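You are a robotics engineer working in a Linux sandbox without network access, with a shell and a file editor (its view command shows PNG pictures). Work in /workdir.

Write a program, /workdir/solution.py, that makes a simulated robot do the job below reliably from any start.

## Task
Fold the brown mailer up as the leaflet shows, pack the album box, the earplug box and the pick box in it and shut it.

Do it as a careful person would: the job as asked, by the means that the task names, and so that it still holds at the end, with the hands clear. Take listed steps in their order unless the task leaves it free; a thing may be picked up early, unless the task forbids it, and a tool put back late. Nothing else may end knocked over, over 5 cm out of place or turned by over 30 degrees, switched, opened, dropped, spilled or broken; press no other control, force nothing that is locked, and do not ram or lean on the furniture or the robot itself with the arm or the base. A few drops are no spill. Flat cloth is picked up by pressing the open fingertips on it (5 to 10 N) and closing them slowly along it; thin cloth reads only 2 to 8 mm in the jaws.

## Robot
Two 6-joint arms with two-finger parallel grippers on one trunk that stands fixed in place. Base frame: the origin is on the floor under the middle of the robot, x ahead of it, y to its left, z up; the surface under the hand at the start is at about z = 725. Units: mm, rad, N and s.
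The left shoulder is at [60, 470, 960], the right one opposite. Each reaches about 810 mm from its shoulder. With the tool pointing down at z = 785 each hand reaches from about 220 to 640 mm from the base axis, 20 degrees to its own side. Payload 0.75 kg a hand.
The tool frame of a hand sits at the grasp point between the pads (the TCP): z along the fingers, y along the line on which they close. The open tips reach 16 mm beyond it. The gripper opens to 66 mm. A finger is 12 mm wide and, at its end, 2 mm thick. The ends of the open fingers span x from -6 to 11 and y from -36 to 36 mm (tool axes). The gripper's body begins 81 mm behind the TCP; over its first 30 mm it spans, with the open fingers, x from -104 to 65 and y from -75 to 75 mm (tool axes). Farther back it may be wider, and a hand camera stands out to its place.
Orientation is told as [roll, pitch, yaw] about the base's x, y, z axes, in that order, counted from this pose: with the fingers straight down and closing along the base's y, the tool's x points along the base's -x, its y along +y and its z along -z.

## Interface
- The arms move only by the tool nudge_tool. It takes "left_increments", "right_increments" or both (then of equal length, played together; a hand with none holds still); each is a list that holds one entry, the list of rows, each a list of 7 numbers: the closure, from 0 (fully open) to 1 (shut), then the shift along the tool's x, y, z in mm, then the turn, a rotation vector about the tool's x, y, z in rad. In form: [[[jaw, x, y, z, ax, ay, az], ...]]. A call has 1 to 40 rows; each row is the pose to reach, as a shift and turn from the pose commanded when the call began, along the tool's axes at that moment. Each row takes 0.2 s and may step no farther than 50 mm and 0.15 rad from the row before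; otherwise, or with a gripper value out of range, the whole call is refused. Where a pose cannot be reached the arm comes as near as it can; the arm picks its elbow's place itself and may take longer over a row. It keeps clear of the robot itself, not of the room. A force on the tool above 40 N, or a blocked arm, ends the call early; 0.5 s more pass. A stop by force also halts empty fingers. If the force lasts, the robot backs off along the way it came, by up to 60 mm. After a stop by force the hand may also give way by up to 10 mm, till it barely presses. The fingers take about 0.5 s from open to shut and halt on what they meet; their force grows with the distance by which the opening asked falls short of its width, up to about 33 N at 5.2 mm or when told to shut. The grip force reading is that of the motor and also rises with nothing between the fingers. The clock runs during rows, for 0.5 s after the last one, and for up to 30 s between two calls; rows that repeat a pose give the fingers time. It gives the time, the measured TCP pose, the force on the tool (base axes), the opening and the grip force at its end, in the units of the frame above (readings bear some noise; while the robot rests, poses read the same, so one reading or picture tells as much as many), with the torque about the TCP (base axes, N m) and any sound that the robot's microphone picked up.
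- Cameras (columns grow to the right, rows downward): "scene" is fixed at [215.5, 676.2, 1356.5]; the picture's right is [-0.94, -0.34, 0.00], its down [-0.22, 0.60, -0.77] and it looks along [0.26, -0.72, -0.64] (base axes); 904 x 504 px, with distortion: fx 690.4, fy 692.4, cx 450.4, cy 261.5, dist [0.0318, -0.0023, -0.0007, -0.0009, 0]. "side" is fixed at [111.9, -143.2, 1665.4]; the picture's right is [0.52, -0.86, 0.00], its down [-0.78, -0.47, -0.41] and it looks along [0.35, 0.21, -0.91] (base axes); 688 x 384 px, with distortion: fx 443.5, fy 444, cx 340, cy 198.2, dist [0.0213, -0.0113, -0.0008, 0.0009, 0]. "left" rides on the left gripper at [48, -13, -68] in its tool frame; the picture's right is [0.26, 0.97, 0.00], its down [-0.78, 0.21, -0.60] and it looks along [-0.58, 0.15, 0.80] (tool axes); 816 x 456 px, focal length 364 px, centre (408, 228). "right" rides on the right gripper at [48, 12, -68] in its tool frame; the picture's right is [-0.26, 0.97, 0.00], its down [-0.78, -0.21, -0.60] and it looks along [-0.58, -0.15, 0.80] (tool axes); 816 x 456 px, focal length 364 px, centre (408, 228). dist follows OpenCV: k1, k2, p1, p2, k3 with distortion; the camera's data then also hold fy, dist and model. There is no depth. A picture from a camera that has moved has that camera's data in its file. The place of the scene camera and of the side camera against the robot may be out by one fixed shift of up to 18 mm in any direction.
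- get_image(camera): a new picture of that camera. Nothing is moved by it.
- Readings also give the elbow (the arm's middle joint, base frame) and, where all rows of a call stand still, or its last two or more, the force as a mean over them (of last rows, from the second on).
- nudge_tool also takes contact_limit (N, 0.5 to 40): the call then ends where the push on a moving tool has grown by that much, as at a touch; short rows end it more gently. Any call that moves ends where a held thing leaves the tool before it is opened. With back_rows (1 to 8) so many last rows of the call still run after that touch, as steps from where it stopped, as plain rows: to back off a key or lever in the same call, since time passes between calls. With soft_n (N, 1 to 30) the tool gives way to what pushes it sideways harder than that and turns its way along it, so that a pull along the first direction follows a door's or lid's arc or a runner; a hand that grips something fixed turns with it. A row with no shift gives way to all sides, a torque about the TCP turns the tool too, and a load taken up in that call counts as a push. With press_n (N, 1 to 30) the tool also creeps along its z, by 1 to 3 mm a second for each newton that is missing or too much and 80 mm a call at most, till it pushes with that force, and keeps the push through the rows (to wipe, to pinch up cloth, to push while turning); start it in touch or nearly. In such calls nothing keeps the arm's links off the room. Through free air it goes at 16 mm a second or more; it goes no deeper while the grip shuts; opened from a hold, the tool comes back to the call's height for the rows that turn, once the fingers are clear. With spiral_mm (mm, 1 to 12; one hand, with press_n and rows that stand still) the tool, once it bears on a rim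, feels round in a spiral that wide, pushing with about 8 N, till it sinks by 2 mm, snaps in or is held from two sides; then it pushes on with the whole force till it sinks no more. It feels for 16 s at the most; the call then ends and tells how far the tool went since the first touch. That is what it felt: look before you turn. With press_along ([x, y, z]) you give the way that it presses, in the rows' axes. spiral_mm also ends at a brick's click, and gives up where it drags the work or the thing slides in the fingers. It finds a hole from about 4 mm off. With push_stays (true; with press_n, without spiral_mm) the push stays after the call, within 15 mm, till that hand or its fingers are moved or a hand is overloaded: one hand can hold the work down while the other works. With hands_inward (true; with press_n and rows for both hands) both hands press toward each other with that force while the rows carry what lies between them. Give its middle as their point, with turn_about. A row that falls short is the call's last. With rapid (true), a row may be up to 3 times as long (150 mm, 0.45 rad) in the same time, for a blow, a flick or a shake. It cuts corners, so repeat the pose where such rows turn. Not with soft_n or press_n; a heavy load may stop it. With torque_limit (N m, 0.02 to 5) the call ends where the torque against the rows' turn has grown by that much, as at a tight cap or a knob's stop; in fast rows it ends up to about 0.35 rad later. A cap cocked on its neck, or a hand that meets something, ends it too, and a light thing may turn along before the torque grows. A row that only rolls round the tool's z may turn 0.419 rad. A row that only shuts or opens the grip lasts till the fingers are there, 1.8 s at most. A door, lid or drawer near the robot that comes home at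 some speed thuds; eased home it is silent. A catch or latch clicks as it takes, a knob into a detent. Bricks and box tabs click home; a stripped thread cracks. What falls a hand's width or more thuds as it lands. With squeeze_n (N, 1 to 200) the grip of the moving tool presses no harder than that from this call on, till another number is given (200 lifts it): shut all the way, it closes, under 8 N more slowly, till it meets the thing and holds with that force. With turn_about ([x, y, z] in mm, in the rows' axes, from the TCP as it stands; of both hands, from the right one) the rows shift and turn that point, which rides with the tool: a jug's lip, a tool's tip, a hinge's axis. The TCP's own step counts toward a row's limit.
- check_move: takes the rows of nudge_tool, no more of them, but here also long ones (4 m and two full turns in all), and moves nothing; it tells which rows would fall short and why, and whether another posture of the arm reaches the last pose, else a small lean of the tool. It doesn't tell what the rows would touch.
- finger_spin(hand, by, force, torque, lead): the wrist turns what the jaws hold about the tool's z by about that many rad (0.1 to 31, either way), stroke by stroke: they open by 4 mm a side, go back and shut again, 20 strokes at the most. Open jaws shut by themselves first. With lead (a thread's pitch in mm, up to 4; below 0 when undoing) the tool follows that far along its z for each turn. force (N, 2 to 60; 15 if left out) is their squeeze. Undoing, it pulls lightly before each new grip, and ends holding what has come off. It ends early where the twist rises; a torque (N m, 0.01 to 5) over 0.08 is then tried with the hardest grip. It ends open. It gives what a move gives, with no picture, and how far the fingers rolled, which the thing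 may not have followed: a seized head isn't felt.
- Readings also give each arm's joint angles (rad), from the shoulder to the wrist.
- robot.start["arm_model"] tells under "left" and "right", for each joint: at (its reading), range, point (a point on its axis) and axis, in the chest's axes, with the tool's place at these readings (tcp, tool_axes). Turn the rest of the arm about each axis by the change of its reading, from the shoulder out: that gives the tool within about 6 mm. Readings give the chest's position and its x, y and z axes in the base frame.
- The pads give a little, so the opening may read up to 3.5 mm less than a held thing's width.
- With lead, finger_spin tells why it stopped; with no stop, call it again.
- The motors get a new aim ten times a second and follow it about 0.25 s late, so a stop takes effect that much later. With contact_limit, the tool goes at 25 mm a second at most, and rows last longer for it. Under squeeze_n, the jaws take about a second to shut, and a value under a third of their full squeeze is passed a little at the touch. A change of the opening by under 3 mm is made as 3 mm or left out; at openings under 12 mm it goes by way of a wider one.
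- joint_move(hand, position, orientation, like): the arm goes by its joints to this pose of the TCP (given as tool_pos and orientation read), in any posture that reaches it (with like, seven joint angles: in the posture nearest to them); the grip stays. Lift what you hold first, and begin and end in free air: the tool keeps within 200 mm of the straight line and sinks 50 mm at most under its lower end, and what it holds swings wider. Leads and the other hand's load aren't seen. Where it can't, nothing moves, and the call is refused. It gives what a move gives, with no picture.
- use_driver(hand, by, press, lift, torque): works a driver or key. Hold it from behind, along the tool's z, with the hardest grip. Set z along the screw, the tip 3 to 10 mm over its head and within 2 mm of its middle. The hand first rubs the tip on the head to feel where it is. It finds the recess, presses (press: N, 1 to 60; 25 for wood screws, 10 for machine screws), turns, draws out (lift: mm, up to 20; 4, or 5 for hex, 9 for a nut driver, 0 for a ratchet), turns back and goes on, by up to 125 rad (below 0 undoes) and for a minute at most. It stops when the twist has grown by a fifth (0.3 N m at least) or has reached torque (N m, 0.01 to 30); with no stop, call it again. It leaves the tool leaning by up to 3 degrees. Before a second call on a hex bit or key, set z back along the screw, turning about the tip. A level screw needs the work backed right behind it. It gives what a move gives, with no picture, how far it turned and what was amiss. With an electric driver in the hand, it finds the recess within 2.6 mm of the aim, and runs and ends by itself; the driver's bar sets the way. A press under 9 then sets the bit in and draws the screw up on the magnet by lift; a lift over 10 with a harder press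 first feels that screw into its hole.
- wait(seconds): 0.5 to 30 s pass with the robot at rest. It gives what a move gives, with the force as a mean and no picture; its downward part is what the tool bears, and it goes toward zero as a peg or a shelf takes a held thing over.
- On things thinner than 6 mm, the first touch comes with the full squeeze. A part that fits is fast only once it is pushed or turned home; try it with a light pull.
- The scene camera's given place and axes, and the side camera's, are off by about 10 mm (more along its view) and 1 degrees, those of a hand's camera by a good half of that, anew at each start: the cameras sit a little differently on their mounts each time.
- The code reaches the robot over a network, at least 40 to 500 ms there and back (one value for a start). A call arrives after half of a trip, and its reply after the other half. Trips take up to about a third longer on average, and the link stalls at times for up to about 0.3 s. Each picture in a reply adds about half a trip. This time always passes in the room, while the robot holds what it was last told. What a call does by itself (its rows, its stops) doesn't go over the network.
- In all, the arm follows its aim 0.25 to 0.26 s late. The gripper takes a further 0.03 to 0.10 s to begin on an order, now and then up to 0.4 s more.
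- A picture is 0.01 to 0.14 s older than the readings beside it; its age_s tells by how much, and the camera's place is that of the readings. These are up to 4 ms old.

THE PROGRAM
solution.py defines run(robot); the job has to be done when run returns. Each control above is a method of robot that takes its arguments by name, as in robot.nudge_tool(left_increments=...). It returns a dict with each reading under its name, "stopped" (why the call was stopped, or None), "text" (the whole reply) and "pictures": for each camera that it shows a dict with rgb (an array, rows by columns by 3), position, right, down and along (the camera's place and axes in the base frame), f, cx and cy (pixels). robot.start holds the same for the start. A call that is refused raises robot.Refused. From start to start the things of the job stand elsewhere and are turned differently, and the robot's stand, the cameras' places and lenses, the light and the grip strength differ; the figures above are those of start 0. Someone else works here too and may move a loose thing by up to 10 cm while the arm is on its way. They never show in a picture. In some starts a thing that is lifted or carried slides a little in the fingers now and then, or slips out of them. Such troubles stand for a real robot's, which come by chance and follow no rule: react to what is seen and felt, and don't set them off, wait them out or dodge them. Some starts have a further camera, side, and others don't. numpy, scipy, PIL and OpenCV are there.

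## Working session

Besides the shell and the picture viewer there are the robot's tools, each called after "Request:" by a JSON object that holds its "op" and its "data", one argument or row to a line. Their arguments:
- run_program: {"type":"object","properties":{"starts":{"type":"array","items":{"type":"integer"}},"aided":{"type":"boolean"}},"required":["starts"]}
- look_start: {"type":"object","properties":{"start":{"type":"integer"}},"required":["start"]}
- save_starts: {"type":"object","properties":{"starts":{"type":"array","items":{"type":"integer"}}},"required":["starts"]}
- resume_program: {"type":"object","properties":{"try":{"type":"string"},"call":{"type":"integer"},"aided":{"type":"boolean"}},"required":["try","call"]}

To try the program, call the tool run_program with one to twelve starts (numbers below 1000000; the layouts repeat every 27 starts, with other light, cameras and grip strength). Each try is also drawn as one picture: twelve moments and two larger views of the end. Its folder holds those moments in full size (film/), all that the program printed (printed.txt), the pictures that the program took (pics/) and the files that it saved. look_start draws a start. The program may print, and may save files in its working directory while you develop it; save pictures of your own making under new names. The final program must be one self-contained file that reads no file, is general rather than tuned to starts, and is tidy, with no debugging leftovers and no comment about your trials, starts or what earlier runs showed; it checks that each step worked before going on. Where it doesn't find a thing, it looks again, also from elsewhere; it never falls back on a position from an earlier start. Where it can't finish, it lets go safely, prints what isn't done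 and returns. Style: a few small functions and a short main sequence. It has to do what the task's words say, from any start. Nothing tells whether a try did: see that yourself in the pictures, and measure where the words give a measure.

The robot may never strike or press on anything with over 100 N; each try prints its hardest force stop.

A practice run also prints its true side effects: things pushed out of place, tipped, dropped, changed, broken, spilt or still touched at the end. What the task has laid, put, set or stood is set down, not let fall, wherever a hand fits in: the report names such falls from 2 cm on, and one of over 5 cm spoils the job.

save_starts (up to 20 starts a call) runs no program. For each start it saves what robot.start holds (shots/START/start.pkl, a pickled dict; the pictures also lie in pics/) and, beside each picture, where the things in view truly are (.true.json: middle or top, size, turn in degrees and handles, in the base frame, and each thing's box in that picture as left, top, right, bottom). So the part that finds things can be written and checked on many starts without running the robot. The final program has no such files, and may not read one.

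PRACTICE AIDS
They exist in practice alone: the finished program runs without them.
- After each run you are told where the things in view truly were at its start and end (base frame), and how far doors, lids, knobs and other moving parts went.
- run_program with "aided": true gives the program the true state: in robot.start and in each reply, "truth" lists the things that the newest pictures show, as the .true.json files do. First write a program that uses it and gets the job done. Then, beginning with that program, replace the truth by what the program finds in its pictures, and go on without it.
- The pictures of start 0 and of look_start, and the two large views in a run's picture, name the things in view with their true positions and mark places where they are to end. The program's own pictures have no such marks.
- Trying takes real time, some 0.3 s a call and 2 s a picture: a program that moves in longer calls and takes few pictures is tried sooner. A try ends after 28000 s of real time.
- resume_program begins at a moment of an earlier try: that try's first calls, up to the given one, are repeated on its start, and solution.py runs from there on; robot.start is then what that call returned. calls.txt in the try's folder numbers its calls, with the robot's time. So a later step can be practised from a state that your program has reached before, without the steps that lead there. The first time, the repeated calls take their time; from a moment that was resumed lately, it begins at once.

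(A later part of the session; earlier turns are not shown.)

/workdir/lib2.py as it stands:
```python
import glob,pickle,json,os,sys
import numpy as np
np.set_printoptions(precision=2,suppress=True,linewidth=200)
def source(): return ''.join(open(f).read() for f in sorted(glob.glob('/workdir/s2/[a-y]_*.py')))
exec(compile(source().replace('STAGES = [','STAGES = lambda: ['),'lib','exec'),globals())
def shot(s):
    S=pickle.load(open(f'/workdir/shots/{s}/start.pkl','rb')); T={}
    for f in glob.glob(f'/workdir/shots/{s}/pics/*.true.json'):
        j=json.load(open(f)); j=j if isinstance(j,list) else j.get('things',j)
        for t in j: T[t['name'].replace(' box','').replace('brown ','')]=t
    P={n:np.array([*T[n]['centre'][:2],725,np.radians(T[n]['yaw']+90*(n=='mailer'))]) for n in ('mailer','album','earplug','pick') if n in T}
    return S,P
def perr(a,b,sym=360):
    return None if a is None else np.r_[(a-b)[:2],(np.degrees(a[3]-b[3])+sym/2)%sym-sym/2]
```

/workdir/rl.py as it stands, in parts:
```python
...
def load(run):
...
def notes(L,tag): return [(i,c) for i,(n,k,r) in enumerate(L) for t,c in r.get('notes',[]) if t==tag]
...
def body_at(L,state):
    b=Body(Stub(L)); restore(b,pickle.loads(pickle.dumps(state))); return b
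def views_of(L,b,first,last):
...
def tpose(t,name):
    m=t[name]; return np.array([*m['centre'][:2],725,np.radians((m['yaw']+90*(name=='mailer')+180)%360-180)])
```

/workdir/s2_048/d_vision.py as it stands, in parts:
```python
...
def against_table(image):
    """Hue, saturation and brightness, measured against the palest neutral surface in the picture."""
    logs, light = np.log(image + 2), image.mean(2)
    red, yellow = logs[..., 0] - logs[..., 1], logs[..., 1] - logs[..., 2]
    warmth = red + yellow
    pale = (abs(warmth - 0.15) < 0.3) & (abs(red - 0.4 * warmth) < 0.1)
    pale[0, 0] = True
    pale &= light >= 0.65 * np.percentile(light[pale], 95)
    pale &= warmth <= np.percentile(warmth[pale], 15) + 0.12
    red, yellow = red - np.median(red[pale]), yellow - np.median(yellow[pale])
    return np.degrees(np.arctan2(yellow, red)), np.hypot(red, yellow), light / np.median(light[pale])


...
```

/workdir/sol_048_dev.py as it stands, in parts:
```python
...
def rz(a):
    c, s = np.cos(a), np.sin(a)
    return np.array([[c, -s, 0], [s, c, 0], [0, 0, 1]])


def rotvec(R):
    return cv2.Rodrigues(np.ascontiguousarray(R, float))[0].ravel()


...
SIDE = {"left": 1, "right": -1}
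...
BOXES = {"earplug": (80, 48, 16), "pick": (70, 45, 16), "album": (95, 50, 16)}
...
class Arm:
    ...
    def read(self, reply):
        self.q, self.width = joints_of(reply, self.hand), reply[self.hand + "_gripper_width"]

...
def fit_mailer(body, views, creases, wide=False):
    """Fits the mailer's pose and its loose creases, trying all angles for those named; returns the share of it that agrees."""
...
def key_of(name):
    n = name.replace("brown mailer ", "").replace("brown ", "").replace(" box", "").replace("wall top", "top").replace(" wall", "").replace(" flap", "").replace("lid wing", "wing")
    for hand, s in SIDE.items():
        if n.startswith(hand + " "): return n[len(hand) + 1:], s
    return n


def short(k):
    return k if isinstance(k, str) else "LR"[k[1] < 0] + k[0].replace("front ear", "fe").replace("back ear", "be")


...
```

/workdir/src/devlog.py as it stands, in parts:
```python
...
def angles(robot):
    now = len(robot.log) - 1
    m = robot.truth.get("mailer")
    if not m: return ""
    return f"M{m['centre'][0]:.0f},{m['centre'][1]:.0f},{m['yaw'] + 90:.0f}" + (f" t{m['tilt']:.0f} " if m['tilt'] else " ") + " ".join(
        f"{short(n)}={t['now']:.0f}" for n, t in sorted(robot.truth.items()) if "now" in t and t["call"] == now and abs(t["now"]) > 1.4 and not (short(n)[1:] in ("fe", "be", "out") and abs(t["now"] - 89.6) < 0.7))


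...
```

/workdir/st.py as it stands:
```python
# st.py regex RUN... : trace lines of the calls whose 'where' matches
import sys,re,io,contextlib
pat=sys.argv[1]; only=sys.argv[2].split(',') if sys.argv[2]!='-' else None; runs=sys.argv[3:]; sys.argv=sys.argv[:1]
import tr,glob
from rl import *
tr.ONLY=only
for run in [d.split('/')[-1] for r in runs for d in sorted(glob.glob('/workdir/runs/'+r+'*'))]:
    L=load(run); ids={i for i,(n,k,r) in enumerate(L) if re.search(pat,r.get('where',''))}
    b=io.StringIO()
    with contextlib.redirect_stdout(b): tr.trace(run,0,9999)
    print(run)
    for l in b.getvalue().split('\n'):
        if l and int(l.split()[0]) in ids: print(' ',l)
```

View /workdir/pics/lf.png

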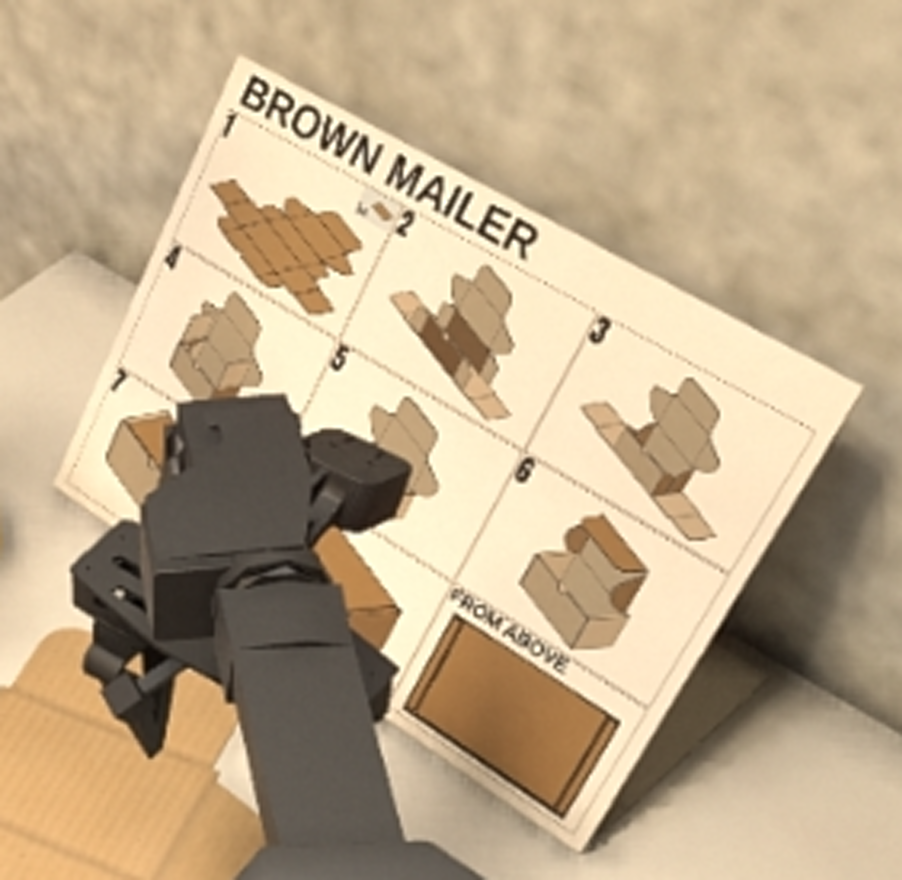

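```bash
cd /workdir; cat > cnt.py <<'E'
# cnt.py RUN.. : how often each op ran, with disturbances
from rl import *
import collections
OPS='prise_ear raise_wall drag swing_lid overfold fold_ear raise_side stand_back roll_side seat open_lid pick_up lead_wings_in tuck_in recover'.split()
NOM=dict(prise_ear=2,raise_wall=2,drag=2,swing_lid=1,overfold=2,fold_ear=4,raise_side=2,stand_back=1,roll_side=2,seat=0,open_lid=1,pick_up=3,lead_wings_in=1,tuck_in=1,recover=0)
for d in [d for r in sys.argv[1:] for d in sorted(glob.glob('/workdir/runs/'+r+'*'))]:
    L=load(d.split('/')[-1]); C=collections.Counter(); prev=[]
    for n,k,r in L:
        w=r.get('where','').split('/')
        for o in OPS:
            if o in w and o not in prev: C[o]+=1
        prev=w
    s=[f"{c['args'][0]}:{c['result'] if isinstance(c['result'],str) else round(c['result'])}" for i,c in notes(L,'sight') if isinstance(c['result'],str) or c['result']>6]
    s+=[f"slip {c['args'][0]}:{c['result'] and (c['result'][0].round().tolist(),np.degrees(rotvec(c['result'][1]))[1].round())}" for i,c in notes(L,'slipped') if c['result'] is None or abs(c['result'][0]).max()>5 or abs(rotvec(c['result'][1])).max()>0.05]
    print(d.split('/')[-1],' '.join(f'{o}={C[o]}' for o in OPS if C[o]>NOM[o]),s)
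E
python3 cnt.py 048; python3 st.py 'roll_side$|seat$' top,inner,back,fe,be 048_start1/ 048_start21 048_start7 | cut -c1-150 | awk '/^048/{print;n=0;next}{n++; if(n%5==0||n%5==4||n%5==3||/seat/)print}'
```

```text
048_start1 prise_ear=3 fold_ear=6 seat=2 pick_up=5 []
048_start11 prise_ear=4 drag=3 fold_ear=5 seat=2 open_lid=4 pick_up=5 recover=1 []
048_start16 fold_ear=6 seat=2 pick_up=6 []
048_start21 prise_ear=3 fold_ear=5 seat=2 pick_up=5 ['slip earplug:([0.0, 0.0, 8.0], np.float64(-3.0))']
048_start25 drag=3 fold_ear=5 recover=4 []
048_start4 prise_ear=4 fold_ear=5 seat=2 pick_up=6 []
048_start7 prise_ear=3 fold_ear=6 seat=2 pick_up=5 ['slip album:([0.0, 0.0, 5.0], np.float64(-1.0))', 'slip album:([-1.0, 0.0, 5.0], np.float64(0.0))']
048_start9 prise_ear=6 fold_ear=5 seat=2 open_lid=3 pick_up=6 recover=1 []Traceback (most recent call last):
  File "/workdir/st.py", line 8, in <module>
    L=load(run); ids={i for i,(n,k,r) in enumerate(L) if re.search(pat,r.get('where',''))}
  File "/workdir/rl.py", line 6, in load
    d=sorted(glob.glob(f'/workdir/runs/{run}*'))[0]; L=pickle.load(open(d+'/log.pkl','rb')); by={}
      ~~~~~~~~~~~~~~~~~~~~~~~~~~~~~~~~~~~~~~~~~~^^^
IndexError: list index out of range
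```

```bash
cd /workdir; python3 - <<'E'
from rl import *
for d in sorted(glob.glob('/workdir/runs/048*')):
    L=load(d.split('/')[-1]); T={}; out=[]; prev=''
    for i,(n,k,r) in enumerate(L):
        for t in r.get('truth') or []: T[key_of(t['name'])]=dict(t,call=i)
        w=r.get('where','')
        if 'pack/' in w and w.endswith('lower') :
            M=tpose(T,'mailer')
            for b in BOXES:
                if T[b]['call']==i and np.linalg.norm(np.array(T[b]['centre'][:2])-M[:2])<60 and (k.get('left_increments') or k.get('right_increments'))[0][-1][0]>0.9 and w==L[i+1][2].get('where') and (L[i+1][1].get('left_increments') or L[i+1][1].get('right_increments'))[0][-1][0]<0.9 and b not in [o[0] for o in out]:
                    out.append((b,(rz(M[3]).T@(np.array(T[b]['centre'])-M[:3])).round().tolist(),T[b]['tilt']))
        if 'fold_wings' in w and 'fold_wings' not in prev:
            M=tpose(T,'mailer'); fin=[(b[0],(rz(M[3]).T@(np.array(T[b]['centre'])-M[:3])).round().tolist(),T[b]['tilt'],round((T[b]['yaw']-np.degrees(M[3])+45)%90-45)) for b in BOXES]
        prev=w
    print(d[-8:],out,'\n    ',fin)
E
```

```text
8_start1 [('earplug', [4.0, -1.0, 13.0], 0), ('pick', [5.0, 1.0, 32.0], 0), ('album', [7.0, -1.0, 54.0], 10)] 
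     [('e', [4.0, -1.0, 11.0], 0, 0), ('p', [5.0, 0.0, 27.0], 0, 0), ('a', [8.0, 0.0, 43.0], 0, 0)]
_start11 [('earplug', [6.0, 0.0, 16.0], 1), ('pick', [6.0, 1.0, 33.0], 6), ('album', [7.0, 2.0, 50.0], 9)] 
     [('e', [7.0, 1.0, 11.0], 0, 0), ('p', [5.0, 1.0, 27.0], 0, -1), ('a', [7.0, 3.0, 43.0], 0, 0)]
_start16 [('earplug', [4.0, -1.0, 14.0], 1), ('pick', [5.0, 0.0, 30.0], 1), ('album', [5.0, 3.0, 51.0], 9)] 
     [('e', [5.0, 0.0, 11.0], 0, 0), ('p', [5.0, 2.0, 27.0], 0, 0), ('a', [6.0, 2.0, 43.0], 0, 0)]
_start21 [('earplug', [5.0, 1.0, 16.0], 1), ('pick', [5.0, 2.0, 29.0], 0), ('album', [7.0, 0.0, 51.0], 9)] 
     [('e', [4.0, 2.0, 11.0], 0, 0), ('p', [5.0, 0.0, 27.0], 0, 0), ('a', [8.0, 0.0, 43.0], 0, 0)]
_start25 [] 
     [('e', [4.0, 2.0, 11.0], 0, 0), ('p', [5.0, 0.0, 27.0], 0, 0), ('a', [8.0, 0.0, 43.0], 0, 0)]
8_start4 [('earplug', [5.0, -3.0, 14.0], 2), ('pick', [3.0, 1.0, 32.0], 2), ('album', [4.0, 3.0, 53.0], 9)] 
     [('e', [6.0, -0.0, 11.0], 0, 1), ('p', [4.0, -0.0, 27.0], 0, 0), ('a', [5.0, 3.0, 43.0], 0, 0)]
8_start7 [('earplug', [4.0, -2.0, 12.0], 1), ('pick', [5.0, -2.0, 30.0], 1), ('album', [6.0, 1.0, 53.0], 9)] 
     [('e', [6.0, 0.0, 11.0], 0, 0), ('p', [4.0, 0.0, 27.0], 0, 0), ('a', [7.0, 1.0, 43.0], 0, -1)]
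8_start9 [('earplug', [5.0, -1.0, 15.0], 1), ('pick', [5.0, 1.0, 30.0], 1), ('album', [6.0, 2.0, 52.0], 9)] 
     [('e', [6.0, 0.0, 11.0], 0, 0), ('p', [6.0, 0.0, 27.0], 0, 0), ('a', [7.0, 3.0, 43.0], 0, 0)]
```

```bash
cd /workdir; python3 st.py 'roll_side$|seat$' top,inner,back 048_start21 048_start7 048_start11| cut -c1-150 | grep -v travel; python3 - <<'E'
from rl import *
for d in sorted(glob.glob('/workdir/runs/048*')):
    L=load(d.split('/')[-1]); print(d[-8:],''.join(('C' if r.get('heard') else 's') if r.get('where','').endswith('seat') else ('K' if r.get('heard') else '|') for n,k,r in L if r.get('where','').endswith(('seat','leave_side')) or r.get('heard')))
E
```

```text
048_start21
  323 roll_side r(2,-188,71.0)(-64,-187,71.0)F(1,-1,-3) |M376,1,1 back=86
  324 roll_side r(-2,-73,124.1)(-59,-94,99.2)F(-3,-4,2) |M376,1,1 Rtop=10 Rinner=8 back=83
  325 roll_side r(5,-37,75.2)(6,-96,56.0)F(-2,-4,4) |M376,1,1 Rtop=82 Rinner=12 back=83
  326 roll_side r(13,-48,15.4)(13,-85,15.4)F(-3,-6,3) |M376,1,1 Rtop=92 Rinner=64 back=83
  327 roll_side r(13,-76,16.5)(13,-85,16.5)F(4,4,-4) |M376,1,1 Rtop=71 Rinner=109 back=84
  328 seat r(12,-75,17.4)(12,-86,17.4)F(-1,-1,-2) |M376,1,1 Rtop=75 Rinner=104 back=84
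  329 seat r(13,-76,18.5)(13,-84,18.5)F(-1,-2,-0) |M376,1,1 Rtop=76 Rinner=105 back=84
  330 seat r(12,-75,5.4)(12,-84,5.4)F(-1,-2,20) |M376,0,1 Rtop=82 Rinner=98 back=88 click
  381 roll_side l(1,186,71.1)(-65,186,71.0)F(-1,2,-3) |M374,1,0 Rtop=80 Rinner=99 back=89
  382 roll_side l(-0,69,125.7)(-58,90,100.7)F(-3,3,2) |M374,1,0 Rtop=80 Rinner=99 Linner=8 Ltop=10
  383 roll_side l(6,35,76.1)(5,94,57.0)F(-2,4,3) |M375,1,0 Rtop=80 Rinner=99 Linner=11 Ltop=79
  384 roll_side l(14,48,17.2)(14,85,17.1)F(-4,6,3) |M375,1,0 Rtop=80 Rinner=99 back=89 Linner=57 Ltop=98
  385 roll_side l(15,76,19.8)(15,84,19.7)F(4,-4,-1) |M375,1,0 Rtop=80 Rinner=99 Linner=110 Ltop=70
  386 seat l(12,74,18.8)(12,87,18.9)F(-4,6,2) |M375,1,0 Rtop=80 Rinner=99 Linner=109 Ltop=69
  387 seat l(12,76,18.6)(12,84,18.7)F(-3,5,3) |M375,1,0 Rtop=80 Rinner=99 Linner=110 Ltop=70
  388 seat l(13,75,4.6)(13,84,4.6)F(1,-2,17) |M375,1,0 Rtop=80 Rinner=99 Linner=99 Ltop=81 click
048_start7
  331 roll_side r(2,-185,72.8)(-64,-184,72.7)F(-2,-1,2) |M379,-4,-1 back=89
  332 roll_side r(-1,-69,125.6)(-58,-90,100.5)F(-4,-5,2) |M379,-4,-1 back=88 Rtop=10 Rinner=9
  333 roll_side r(6,-35,74.8)(6,-94,56.0)F(-4,-6,2) |M379,-4,-1 back=88 Rtop=81 Rinner=12
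  334 roll_side r(14,-47,16.4)(14,-84,16.7)F(-3,-7,4) |M379,-4,-1 back=88 Rtop=98 Rinner=57
  335 roll_side r(14,-76,17.8)(14,-84,17.8)F(3,4,-1) |M380,-4,0 back=88 Rtop=70 Rinner=110
  336 seat r(13,-72,18.8)(12,-84,18.7)F(-1,-3,-1) |M379,-4,0 back=88 Rtop=77 Rinner=103
  337 seat r(12,-75,18.1)(11,-84,18.1)F(-1,-4,2) |M380,-4,0 back=88 Rtop=78 Rinner=102
  338 seat r(12,-74,5.5)(12,-83,5.6)F(1,-1,19) |M379,-4,0 back=88 Rtop=88 Rinner=93 click
  389 roll_side l(3,189,72.0)(-62,188,72.3)F(1,0,-2) |M377,-1,-1 back=89 Rtop=86 Rinner=93
  390 roll_side l(0,72,126.1)(-57,93,100.9)F(-4,5,1) |M377,0,-1 Rtop=86 Rinner=93 Linner=7 Ltop=8
  391 roll_side l(7,38,76.1)(7,97,57.3)F(-4,6,3) |M377,0,-1 Rtop=86 Rinner=93 Linner=12 Ltop=78
  392 roll_side l(14,48,17.7)(14,85,17.6)F(-3,5,4) |M378,0,-1 back=89 Rtop=86 Rinner=93 Linner=57 Ltop=98
  393 roll_side l(15,75,19.6)(15,84,19.5)F(0,-1,-2) |M378,0,-1 Rtop=86 Rinner=93 Linner=109 Ltop=71
  394 seat l(13,74,19.5)(13,85,19.5)F(-3,4,1) |M378,1,-1 Rtop=86 Rinner=93 Linner=105 Ltop=74
  395 seat l(13,76,19.0)(13,85,19.0)F(0,-0,6) |M378,0,-1 Rtop=86 Rinner=93 Linner=105 Ltop=75
  396 seat l(13,75,4.4)(13,84,4.4)F(1,-1,16) |M378,1,-1 Rtop=86 Rinner=93 Linner=94 Ltop=86 click
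048_start11
  349 roll_side r(6,-186,73.8)(-60,-187,73.1)F(-2,-1,-0) |M377,-7,-1 back=90
  350 roll_side r(1,-71,127.3)(-56,-93,101.8)F(-3,-4,2) |M377,-7,-1 Rtop=10 back=88 Rinner=8
  351 roll_side r(8,-36,74.2)(8,-95,55.5)F(-4,-5,3) |M377,-7,-1 Rtop=84 back=88 Rinner=12
  352 roll_side r(15,-47,16.3)(15,-85,16.4)F(-4,-7,6) |M377,-7,-1 Rtop=98 back=88 Rinner=57
  353 roll_side r(14,-75,19.5)(14,-83,19.4)F(3,5,-0) |M378,-6,0 Rtop=71 back=88 Rinner=109
  354 seat r(12,-74,18.2)(11,-86,18.3)F(-2,-4,0) |M378,-7,0 Rtop=78 back=88 Rinner=102
  355 seat r(12,-76,18.7)(12,-84,18.7)F(0,1,0) |M378,-7,0 Rtop=78 back=88 Rinner=103
  356 seat r(13,-76,14.7)(13,-84,14.7)F(-5,-5,29) |M378,-7,0 Rtop=83 back=88 Rinner=98 click
  449 roll_side l(-1,188,69.8)(-66,187,70.3)F(1,0,-2) |M375,-5,-1 Rtop=87 back=88 Rinner=92
  450 roll_side l(-2,72,124.1)(-59,92,99.1)F(-4,4,2) |M376,-5,-1 Linner=8 Rtop=87 Ltop=9 Rinner=92
  451 roll_side l(4,37,76.4)(4,96,57.4)F(-4,5,3) |M376,-5,-1 Linner=12 Rtop=87 Ltop=82 Rinner=92
  452 roll_side l(13,48,17.4)(13,84,17.4)F(-3,6,4) |M376,-5,-1 Linner=58 Rtop=87 Ltop=98 back=89 Rinner=92
  453 roll_side l(13,76,19.3)(13,84,19.2)F(-1,1,-1) |M376,-5,-1 Linner=110 Rtop=87 Ltop=70 Rinner=92
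  454 seat l(11,74,17.7)(11,87,17.7)F(-1,3,2) |M376,-5,-1 Linner=102 Rtop=87 Ltop=77 Rinner=92
  455 seat l(12,75,18.1)(12,84,18.1)F(-3,2,1) |M376,-5,-1 Linner=102 Rtop=87 Ltop=78 Rinner=92
  456 seat l(13,75,13.3)(12,84,13.3)F(-6,7,28) |M376,-5,-1 Linner=98 Rtop=87 Ltop=83 Rinner=92 click
8_start1 ssC||||ssC||||||
_start11 ssC||||ssC||||||
_start16 ssC||||ssC||||||
_start21 ssC||||ssC||||||
_start25 
8_start4 ssC||||ssC||||||
8_start7 ssC||||ssC||||||
8_start9 ssC||||ssC||||||
```

```bash
cd /workdir; python3 - <<'E'
from rl import *
for d in sorted(glob.glob('/workdir/runs/048*')):
    L=load(d.split('/')[-1]); T={}; 
    for side in (-1,):
        o=[]; on=False; last=None
        for i,(n,k,r) in enumerate(L):
            for t in r.get('truth') or []: T[key_of(t['name'])]=dict(t,call=i)
            w=r.get('where','').split('/')[-1]
            if w=='seat': on=True
            if on and T['top',side]['call']==i and n!='get_image':
                v=round(T['top',side]['now'])
                if v!=last: o.append(f"{w[:7]}{i}:{v}"+(f"(g{r['right_finger_force']:.0f},z{r['right_contact_force'][2]:.0f})" if w=='seat' else '')); last=v
        print(d[-8:],' '.join(o))
E
```

```text
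8_start1 seat336:75(g0,z1) seat337:76(g14,z0) seat338:85(g11,z19) leave_s342:84 leave_s364:83 grip_si466:84 leave_s478:83
_start11 seat354:78(g0,z0) seat356:83(g22,z29) leave_f357:85 leave_f358:88 travel359:90 leave_s360:89 open_li384:88 back_of393:87 grip_si403:88 leave_s424:87 grip_si529:86
_start16 seat341:69(g1,z1) seat342:70(g15,z1) seat343:86(g11,z19) leave_s347:85 leave_s369:84 tuck_in541:83
_start21 seat328:75(g0,z-2) seat329:76(g21,z-0) seat330:82(g9,z20) grip_si343:81 leave_s356:80 grip_si459:81 grip_si460:80
_start25 
8_start4 seat362:74(g0,z-3) seat363:75(g19,z-0) seat364:85(g11,z18) leave_s368:84 leave_s390:83 grip_si492:84 pinch_f499:83
8_start7 seat336:77(g0,z-1) seat337:78(g18,z2) seat338:88(g11,z19) leave_s342:87 grip_fr373:86
8_start9 seat393:69(g0,z0) seat394:71(g15,z-1) seat395:83(g15,z18) leave_f397:84 travel398:85 open_li423:84 leave_s455:83 leave_s570:82
```

```bash
cd /workdir; python3 - <<'E'
from rl import *
for d in sorted(glob.glob('/workdir/runs/048*')):
    L=load(d.split('/')[-1]); T={}; o=[]; prev=''; 
    for i,(n,k,r) in enumerate(L):
        for t in r.get('truth') or []: T[key_of(t['name'])]=dict(t,call=i)
        w=r.get('where','')
        if w.endswith('prise_ear') and not L[i+1][2].get('where','').endswith('prise_ear'):
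            key=('back ear' if 'lift_back' in w else 'front ear',1)
            seq=[]
            for j in range(i-4,i+1):
                t=[t for t in L[j][2].get('truth',[]) if key_of(t['name'])==key]; seq.append('%.0f'%t[0]['now'] if t else '?')
            o.append(f"{key[0][0]}{i}:"+','.join(seq[1:]))
    print(d[-8:],' '.join(o))
E
python3 tr.py 048_start25 328 333 front; python3 tr.py 048_start9 120 200 be,fe | grep -A1 -B1 prise | head -40
```

```text
8_start1 b107:-0,2,51,22 f164:-0,2,3,3 f179:3,6,52,23
_start11 b108:0,2,3,4 b123:3,5,59,27 f180:0,2,3,3 f195:2,3,52,24
_start16 b127:0,0,54,24 f184:-0,3,52,22
_start21 b107:0,1,50,21 f164:-0,4,2,2 f179:4,26,56,25
_start25 b127:-0,2,47,19 f184:-0,4,54,23
8_start4 b126:0,2,2,2 b141:2,5,56,25 f198:0,1,3,3 f213:3,6,54,24
8_start7 b107:0,2,50,21 f164:0,3,4,4 f179:4,19,52,22
8_start9 b127:0,1,3,3 b142:2,5,57,26 f199:-0,3,-0,0 f214:0,4,-0,-0 f229:0,2,4,4 f244:4,7,54,24
329 travel r(-26,-107,120.6)(-76,-107,120.5)F(0,1,2) |M379,1,0 front=83
330 grip_front r(-25,-36,50.3)(-74,-35,50.1)F(-2,-2,1) |M379,1,0 front=83
331 grip_front r(-47,-35,50.1)(-52,-35,50.1)F(-1,-1,0) |M379,1,0 front=89 STOP
332 back_off l(15,187,166.6)(-51,187,166.5)F(-0,-1,-1) |M379,1,0 front=89
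333 back_off l(16,226,165.8)(-50,227,165.8)F(1,-1,-2) |M379,1,0 front=88
122 travel l(81,144,60.3)(81,107,77.2)F(-2,0,0) |M298,-7,-4 
123 prise_ear l(81,133,6.4)(81,96,23.5)F(-4,4,1) |M298,-7,-4 
124 prise_ear l(80,124,1.6)(80,86,19.2)F(-1,12,8) |M298,-7,-4 
125 prise_ear l(81,124,2.9)(81,85,20.8)F(6,10,-5) |M298,-7,-4 
126 prise_ear l(68,98,32.0)(68,61,48.9)F(0,1,-3) |M298,-7,-4 Lbe=3
127 prise_ear l(82,139,87.5)(82,102,104.7)F(5,-3,-4) |M298,-7,-4 Lbe=3
128 let_go r(106,-74,95.3)(60,-74,95.3)F(5,6,-4) |M298,-7,-4 Lbe=3
--
137 travel l(81,144,61.2)(82,107,78.6)F(0,-1,-0) |M298,-7,-4 Lbe=3
138 prise_ear l(81,132,5.4)(81,95,22.7)F(-3,2,0) |M298,-7,-4 Lbe=3
139 prise_ear l(81,124,1.3)(81,87,18.3)F(-0,15,11) |M298,-7,-4 Lbe=2
140 prise_ear l(81,124,3.2)(80,86,20.4)F(7,8,-4) |M298,-7,-4 Lbe=5
141 prise_ear l(68,101,28.8)(68,65,44.9)F(-1,2,-5) |M298,-7,-4 Lbe=57
142 prise_ear l(80,140,87.6)(80,105,104.2)F(4,-3,-3) |M298,-7,-4 Lbe=26
143 let_go r(105,-75,94.9)(59,-75,94.7)F(4,6,-2) |M298,-6,-4 Lbe=26
--
194 travel l(-82,145,60.0)(-81,108,77.3)F(2,-1,0) |M360,-6,-1 Lbe=19
195 prise_ear l(-84,133,5.1)(-84,96,22.2)F(-3,3,1) |M360,-6,-1 Lbe=19
196 prise_ear l(-84,124,1.7)(-84,87,19.0)F(-0,14,10) |M360,-7,-1 Lbe=19
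197 prise_ear l(-84,125,3.9)(-84,87,21.2)F(4,9,-5) |M360,-7,-1 Lfe=3 Lbe=19
198 prise_ear l(-89,105,34.2)(-89,70,50.5)F(-1,1,-4) |M360,-7,-1 Lbe=19
199 prise_ear l(-83,142,88.1)(-83,107,104.4)F(2,-2,-4) |M360,-7,-1 Lbe=19
200 let_go r(-57,-72,94.8)(-103,-73,94.8)F(3,5,-3) |M360,-7,-1 Lbe=19
```

```bash
cd /workdir; cat > ear.py <<'E'
# refits the inspects that follow fold_ear; also with the prior set as if the op had been done when it had not
from rl import *
import multiprocessing as mp
def one(d):
    L=load(d.split('/')[-1]); o=[]
    for i,c in notes(L,'inspect'):
        w=L[c['first']-1][2].get('where','')
        if 'fold_ears' not in w or len(c['args'][0])!=1: continue
        b=body_at(L,c['before']); V=views_of(L,b,c['first'],i); cr=list(c['args'][1]) if len(c['args'])>1 else []
        s=SIDE[c['args'][0][0]]; tag=''
        if not cr: cr=[('front ear',s),('back ear',s)]; tag='!'; b.angles.update({k:75 for k in cr})
        share,pose,ang=fit_mailer(b,list(V.values()),cr)
        for k in cr: o.append(f"{tag}{short(k)}={round(c['truth'][k]['now'])}/{round(ang[k])}")
        o.append(f's{share:.2f}')
    return d[-8:]+' '+' '.join(o)
if __name__=='__main__':
    for l in mp.Pool(2).map(one,[d for r in sys.argv[1:] for d in sorted(glob.glob('/workdir/runs/'+r+'*'))]): print(l)
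E
python3 - <<'E'
p='/workdir/s2/d_vision.py'; s=open(p).read()
s=s.replace('''    pale = (abs(warmth - 0.15) < 0.3) & (abs(red - 0.4 * warmth) < 0.1)
''','''    pale = (abs(warmth - 0.15) < 0.3) & (abs(red - 0.4 * warmth) < 0.1) & (image.max(2) < 250)
''')
open(p,'w').write(s)
E
head -12 lib2.py; time python3 ear.py 048
```

```text
import glob,pickle,json,os,sys
import numpy as np
np.set_printoptions(precision=2,suppress=True,linewidth=200)
def source(): return ''.join(open(f).read() for f in sorted(glob.glob('/workdir/s2/[a-y]_*.py')))
exec(compile(source().replace('STAGES = [','STAGES = lambda: ['),'lib','exec'),globals())
def shot(s):
    S=pickle.load(open(f'/workdir/shots/{s}/start.pkl','rb')); T={}
    for f in glob.glob(f'/workdir/shots/{s}/pics/*.true.json'):
        j=json.load(open(f)); j=j if isinstance(j,list) else j.get('things',j)
        for t in j: T[t['name'].replace(' box','').replace('brown ','')]=t
    P={n:np.array([*T[n]['centre'][:2],725,np.radians(T[n]['yaw']+90*(n=='mailer'))]) for n in ('mailer','album','earplug','pick') if n in T}
    return S,P
8_start1 !Lfe=-34/-34 !Lbe=-25/-25 s0.98 Lfe=86/72 s0.98 Lbe=82/42 s0.98 Lbe=85/84 s0.98 !Rfe=-34/-34 !Rbe=-24/-26 s0.98 Rfe=87/87 s0.99 Rbe=79/50 s0.99 Rbe=82/77 s0.99
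_start11 !Lfe=-32/-32 !Lbe=-27/-28 s0.98 Lfe=86/75 s0.98 Lbe=81/26 s0.96 !Rfe=-32/-32 !Rbe=-25/-25 s0.98 Rfe=87/75 s0.98 Rbe=80/46 s0.98 Rbe=84/86 s0.98
_start16 !Lfe=-23/-22 !Lbe=-20/-19 s0.98 Lfe=86/75 s0.98 Lbe=82/28 s0.98 Lbe=84/80 s0.98 !Rfe=-22/-22 !Rbe=-21/-22 s0.98 Rfe=86/75 s0.98 Rbe=78/28 s0.98 Rbe=81/81 s0.98
_start21 !Lfe=-33/-33 !Lbe=-21/-21 s0.98 Lfe=87/75 s0.98 Lbe=78/31 s0.98 Lbe=83/85 s0.98 !Rfe=-33/-32 !Rbe=-20/-20 s0.99 Rfe=87/75 s0.99 Rbe=79/80 s0.99
_start25 !Lfe=-3/-3 !Lbe=-23/-22 s0.97 Lfe=85/75 s0.97 Lbe=82/87 s0.97 Lbe=86/122 s0.97 !Lfe=85/75 !Lbe=86/122 s0.97 Lbe=86/122 s0.97 Lbe=86/123 s0.97
8_start4 !Lfe=-32/-31 !Lbe=-21/-20 s0.98 Lfe=86/75 s0.98 Lbe=81/83 s0.98 !Rfe=-31/-31 !Rbe=-22/-23 s0.98 Rfe=86/75 s0.98 Rbe=78/35 s0.98 Rbe=82/84 s0.98
8_start7 !Lfe=-33/-34 !Lbe=-25/-25 s0.98 Lfe=86/75 s0.98 Lbe=79/42 s0.98 Lbe=81/83 s0.98 !Rfe=-33/-33 !Rbe=-23/-24 s0.98 Rfe=86/75 s0.98 Rbe=80/47 s0.98 Rbe=84/86 s0.98
8_start9 !Lfe=-30/-30 !Lbe=-18/-20 s0.97 Lfe=86/75 s0.97 Lbe=82/84 s0.98 !Rfe=-30/-30 !Rbe=-21/-24 s0.98 Rfe=86/75 s0.98 Rbe=78/35 s0.98 Rbe=83/83 s0.98
real	0m29.302s
user	0m56.026s
sys	0m0.432s
```

```bash
cd /workdir; for w in 60 120; do sed -i -E "s/@ \[1, -1\] - [0-9]+ \* np.linalg.norm/@ [1, -1] - $w * np.linalg.norm/" s2/e_find.py; python3 ear.py 048 | sed -E 's/ s0\.9[0-9]//g'; done
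```

```text
8_start1 !Lfe=-34/-34 !Lbe=-25/-25 Lfe=86/72 Lbe=82/80 Lbe=85/83 !Rfe=-34/-34 !Rbe=-24/-26 Rfe=87/81 Rbe=79/79 Rbe=82/77
_start11 !Lfe=-32/-32 !Lbe=-27/-28 Lfe=86/75 Lbe=81/78 !Rfe=-32/-32 !Rbe=-25/-25 Rfe=87/75 Rbe=80/81 Rbe=84/85
_start16 !Lfe=-23/-22 !Lbe=-20/-19 Lfe=86/75 Lbe=82/79 Lbe=84/80 !Rfe=-22/-22 !Rbe=-21/-22 Rfe=86/75 Rbe=78/79 Rbe=81/81
_start21 !Lfe=-33/-33 !Lbe=-21/-21 Lfe=87/75 Lbe=78/80 Lbe=83/85 !Rfe=-33/-32 !Rbe=-20/-20 Rfe=87/75 Rbe=79/80
_start25 !Lfe=-3/-3 !Lbe=-23/-22 Lfe=85/75 Lbe=82/84 Lbe=86/91 !Lfe=85/75 !Lbe=86/88 Lbe=86/87 Lbe=86/82
8_start4 !Lfe=-32/-31 !Lbe=-21/-20 Lfe=86/75 Lbe=81/83 !Rfe=-31/-31 !Rbe=-22/-23 Rfe=86/75 Rbe=78/80 Rbe=82/84
8_start7 !Lfe=-33/-34 !Lbe=-25/-25 Lfe=86/75 Lbe=79/81 Lbe=81/83 !Rfe=-33/-33 !Rbe=-23/-24 Rfe=86/75 Rbe=80/80 Rbe=84/84
8_start9 !Lfe=-30/-30 !Lbe=-18/-20 Lfe=86/75 Lbe=82/84 !Rfe=-30/-30 !Rbe=-21/-24 Rfe=86/75 Rbe=78/78 Rbe=83/83
8_start1 !Lfe=-34/-34 !Lbe=-25/-25 Lfe=86/72 Lbe=82/80 Lbe=85/83 !Rfe=-34/75 !Rbe=-24/-25 Rfe=87/81 Rbe=79/79 Rbe=82/77
_start11 !Lfe=-32/-32 !Lbe=-27/-28 Lfe=86/75 Lbe=81/78 !Rfe=-32/-32 !Rbe=-25/-25 Rfe=87/75 Rbe=80/81 Rbe=84/85
_start16 !Lfe=-23/-22 !Lbe=-20/-19 Lfe=86/75 Lbe=82/79 Lbe=84/80 !Rfe=-22/-22 !Rbe=-21/-22 Rfe=86/75 Rbe=78/79 Rbe=81/81
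_start21 !Lfe=-33/-33 !Lbe=-21/-21 Lfe=87/75 Lbe=78/80 Lbe=83/85 !Rfe=-33/-32 !Rbe=-20/-20 Rfe=87/75 Rbe=79/80
_start25 !Lfe=-3/75 !Lbe=-23/-23 Lfe=85/75 Lbe=82/84 Lbe=86/87 !Lfe=85/75 !Lbe=86/84 Lbe=86/87 Lbe=86/82
8_start4 !Lfe=-32/-31 !Lbe=-21/-20 Lfe=86/75 Lbe=81/83 !Rfe=-31/-31 !Rbe=-22/-23 Rfe=86/75 Rbe=78/80 Rbe=82/84
8_start7 !Lfe=-33/-34 !Lbe=-25/-25 Lfe=86/75 Lbe=79/81 Lbe=81/83 !Rfe=-33/-33 !Rbe=-23/-24 Rfe=86/75 Rbe=80/80 Rbe=84/84
8_start9 !Lfe=-30/-30 !Lbe=-18/-20 Lfe=86/75 Lbe=82/84 !Rfe=-30/-30 !Rbe=-21/-24 Rfe=86/75 Rbe=78/78 Rbe=83/83
```

```bash
cd /workdir; sed -i -E "s/@ \[1, -1\] - [0-9]+ \* np.linalg.norm/@ [1, -1] - 45 * np.linalg.norm/" s2/e_find.py; python3 - <<'E'
from rl import *
for op,keys in (('tuck_in',['lid','tuck']),('lead_wings_in',['lid',('wing',1),('wing',-1)]),('fold_tuck',['lid','tuck',('wing',1),('wing',-1)])):
  print(op)
  for d in sorted(glob.glob('/workdir/runs/048*')):
    L=load(d.split('/')[-1]); T={}; o=[]
    for i,(n,k,r) in enumerate(L):
        for t in r.get('truth') or []: T[key_of(t['name'])]=dict(t,call=i)
        w=r.get('where','')
        if op in w and n!='get_image' and not w.endswith('travel'):
            o.append(','.join('%.0f'%T[x]['now'] if T[x]['call']==i else '?' for x in keys)+f"[{T['mailer']['centre'][0]:.0f}"+(f"t{T['mailer']['tilt']}" if T['mailer']['tilt']>1 else '')+']')
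    print(d[-8:],' '.join(o))
for d in sorted(glob.glob('/workdir/runs/048*')):
    L=load(d.split('/')[-1]); print([(r['left_gripper_width'],r['right_gripper_width'])['right_increments' in k] for n,k,r in L if k.get('squeeze_n') and r.get('where','').endswith(('pinch_flap','grip_front','grip_side'))])
E
```

```text
tuck_in
8_start1 27,52[376] 40,87[376] 44,114[376] 60,116[376] 62,110[370] 92,88[371] 92,88[371]
_start11 26,52[379] 40,91[375] 42,120[376] 59,122[376] 60,110[370] 92,88[371] 92,88[371]
_start16 26,52[374] 40,88[372] 43,115[372] 59,119[372] 60,110[368] 92,88[368] 92,88[368]
_start21 27,52[375] 40,88[375] 44,116[375] 61,119[375] 62,109[371] 92,88[372] 92,88[372]
_start25 
8_start4 23,52[385] 40,87[385] 43,116[385] 59,117[385] 59,110[379] 92,88[381] 92,?[381]
8_start7 25,51[375] 40,88[374] 43,117[375] 58,122[375] 61,110[370] 92,88[372] 92,88[372]
8_start9 26,51[376] 40,90[373] 42,116[373] 58,119[373] 59,110[369] 92,88[370] 92,88[370]
lead_wings_in
8_start1 -14,66,52[378] -14,100,96[377] 42,103,95[380] 42,88,90[381]
_start11 -13,66,53[378] -13,100,96[378t2] ?,103,95[381] 42,88,89[382]
_start16 -14,66,53[377] -14,102,96[377t2] 42,105,94[380] 42,88,89[380]
_start21 -14,66,53[378] -13,101,96[378t2] ?,102,96[380] 42,88,89[380]
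_start25 
8_start4 -14,65,52[386] -13,99,95[387t2] ?,100,91[395t2] 41,88,88[391]
8_start7 -14,66,52[379] -14,99,96[379] ?,98,95[382] 42,88,89[383]
8_start9 -14,66,52[378] -12,100,94[380t2] ?,100,91[388t3] 41,88,88[383]
fold_tuck
8_start1 42,0,88,90[381] 42,0,88,89[381] 41,1,88,88[381] 41,1,88,88[381] 40,1,88,88[381] 43,94,88,88[383] 40,52,88,88[380] 38,52,88,88[380] 37,52,88,88[379] 27,52,87,87[377]
_start11 42,0,88,89[382] 42,-1,88,89[382] 41,-0,88,88[382] 41,0,88,88[382] 40,1,88,88[382] 41,96,88,88[382] 40,52,88,88[382] 38,52,88,88[381] 37,52,88,88[381] 26,52,87,87[379]
_start16 42,0,88,88[380] 42,-1,88,88[381] 40,0,88,88[380] 40,1,88,88[380] 39,1,88,88[380] 42,95,88,88[382] 38,53,88,88[380] 28,52,87,87[374] 27,52,87,87[374] 26,52,87,87[374]
_start21 42,0,88,89[380] 42,-2,88,88[382] 40,-0,88,88[382] 40,0,88,88[382] 40,1,88,88[381] 41,95,88,88[383] 39,52,88,88[381] 28,52,87,87[375] 28,52,87,87[375] 27,52,87,87[375]
_start25 
8_start4 40,0,88,88[392] 40,-1,88,88[392] 38,1,88,88[390] 38,1,88,88[390] 38,2,88,88[390] 42,95,88,88[391] 39,51,88,88[389] 30,52,88,88[386] 30,52,88,88[385] 23,52,86,86[385]
8_start7 42,0,88,89[383] 42,-0,88,89[383] 41,0,88,88[383] 41,0,88,88[383] 40,1,88,88[383] 42,94,88,88[384t2] 40,51,88,88[381] 38,51,88,88[381] 37,51,88,88[381] 25,51,87,86[378]
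8_start9 40,0,88,88[383] 40,-1,88,88[384] 39,1,88,88[382] 39,1,88,88[382] 38,2,88,88[382] 43,95,88,88[383] 40,51,88,88[382] 27,51,87,87[376] 26,51,87,87[376] 26,51,87,87[376]
[2.1, 2.1, 2.5, 8.9, 2.3, 8.9, 2.1, 8.9, 2.1, 2.1]
[1.8, 1.8, 1.8, 9.4, 9.2, 1.8, 8.8, 1.8, 9.4, 2.0, 1.8]
[2.1, 2.3, 2.3, 8.9, 2.3, 9.1, 2.1, 8.9, 2.1, 2.1]
[1.8, 2.3, 2.2, 8.7, 1.8, 8.8, 1.8, 9.4, 1.8, 1.8]
[1.8, 1.8, 4.2]
[1.8, 1.8, 2.0, 8.8, 2.0, 8.8, 1.8, 8.8, 1.8, 1.8]
[2.0, 2.2, 2.0, 9.0, 2.0, 8.8, 2.0, 8.8, 2.0, 2.0]
[2.2, 2.2, 2.0, 9.2, 8.8, 2.0, 8.8, 2.0, 8.8, 2.0, 2.0]
```

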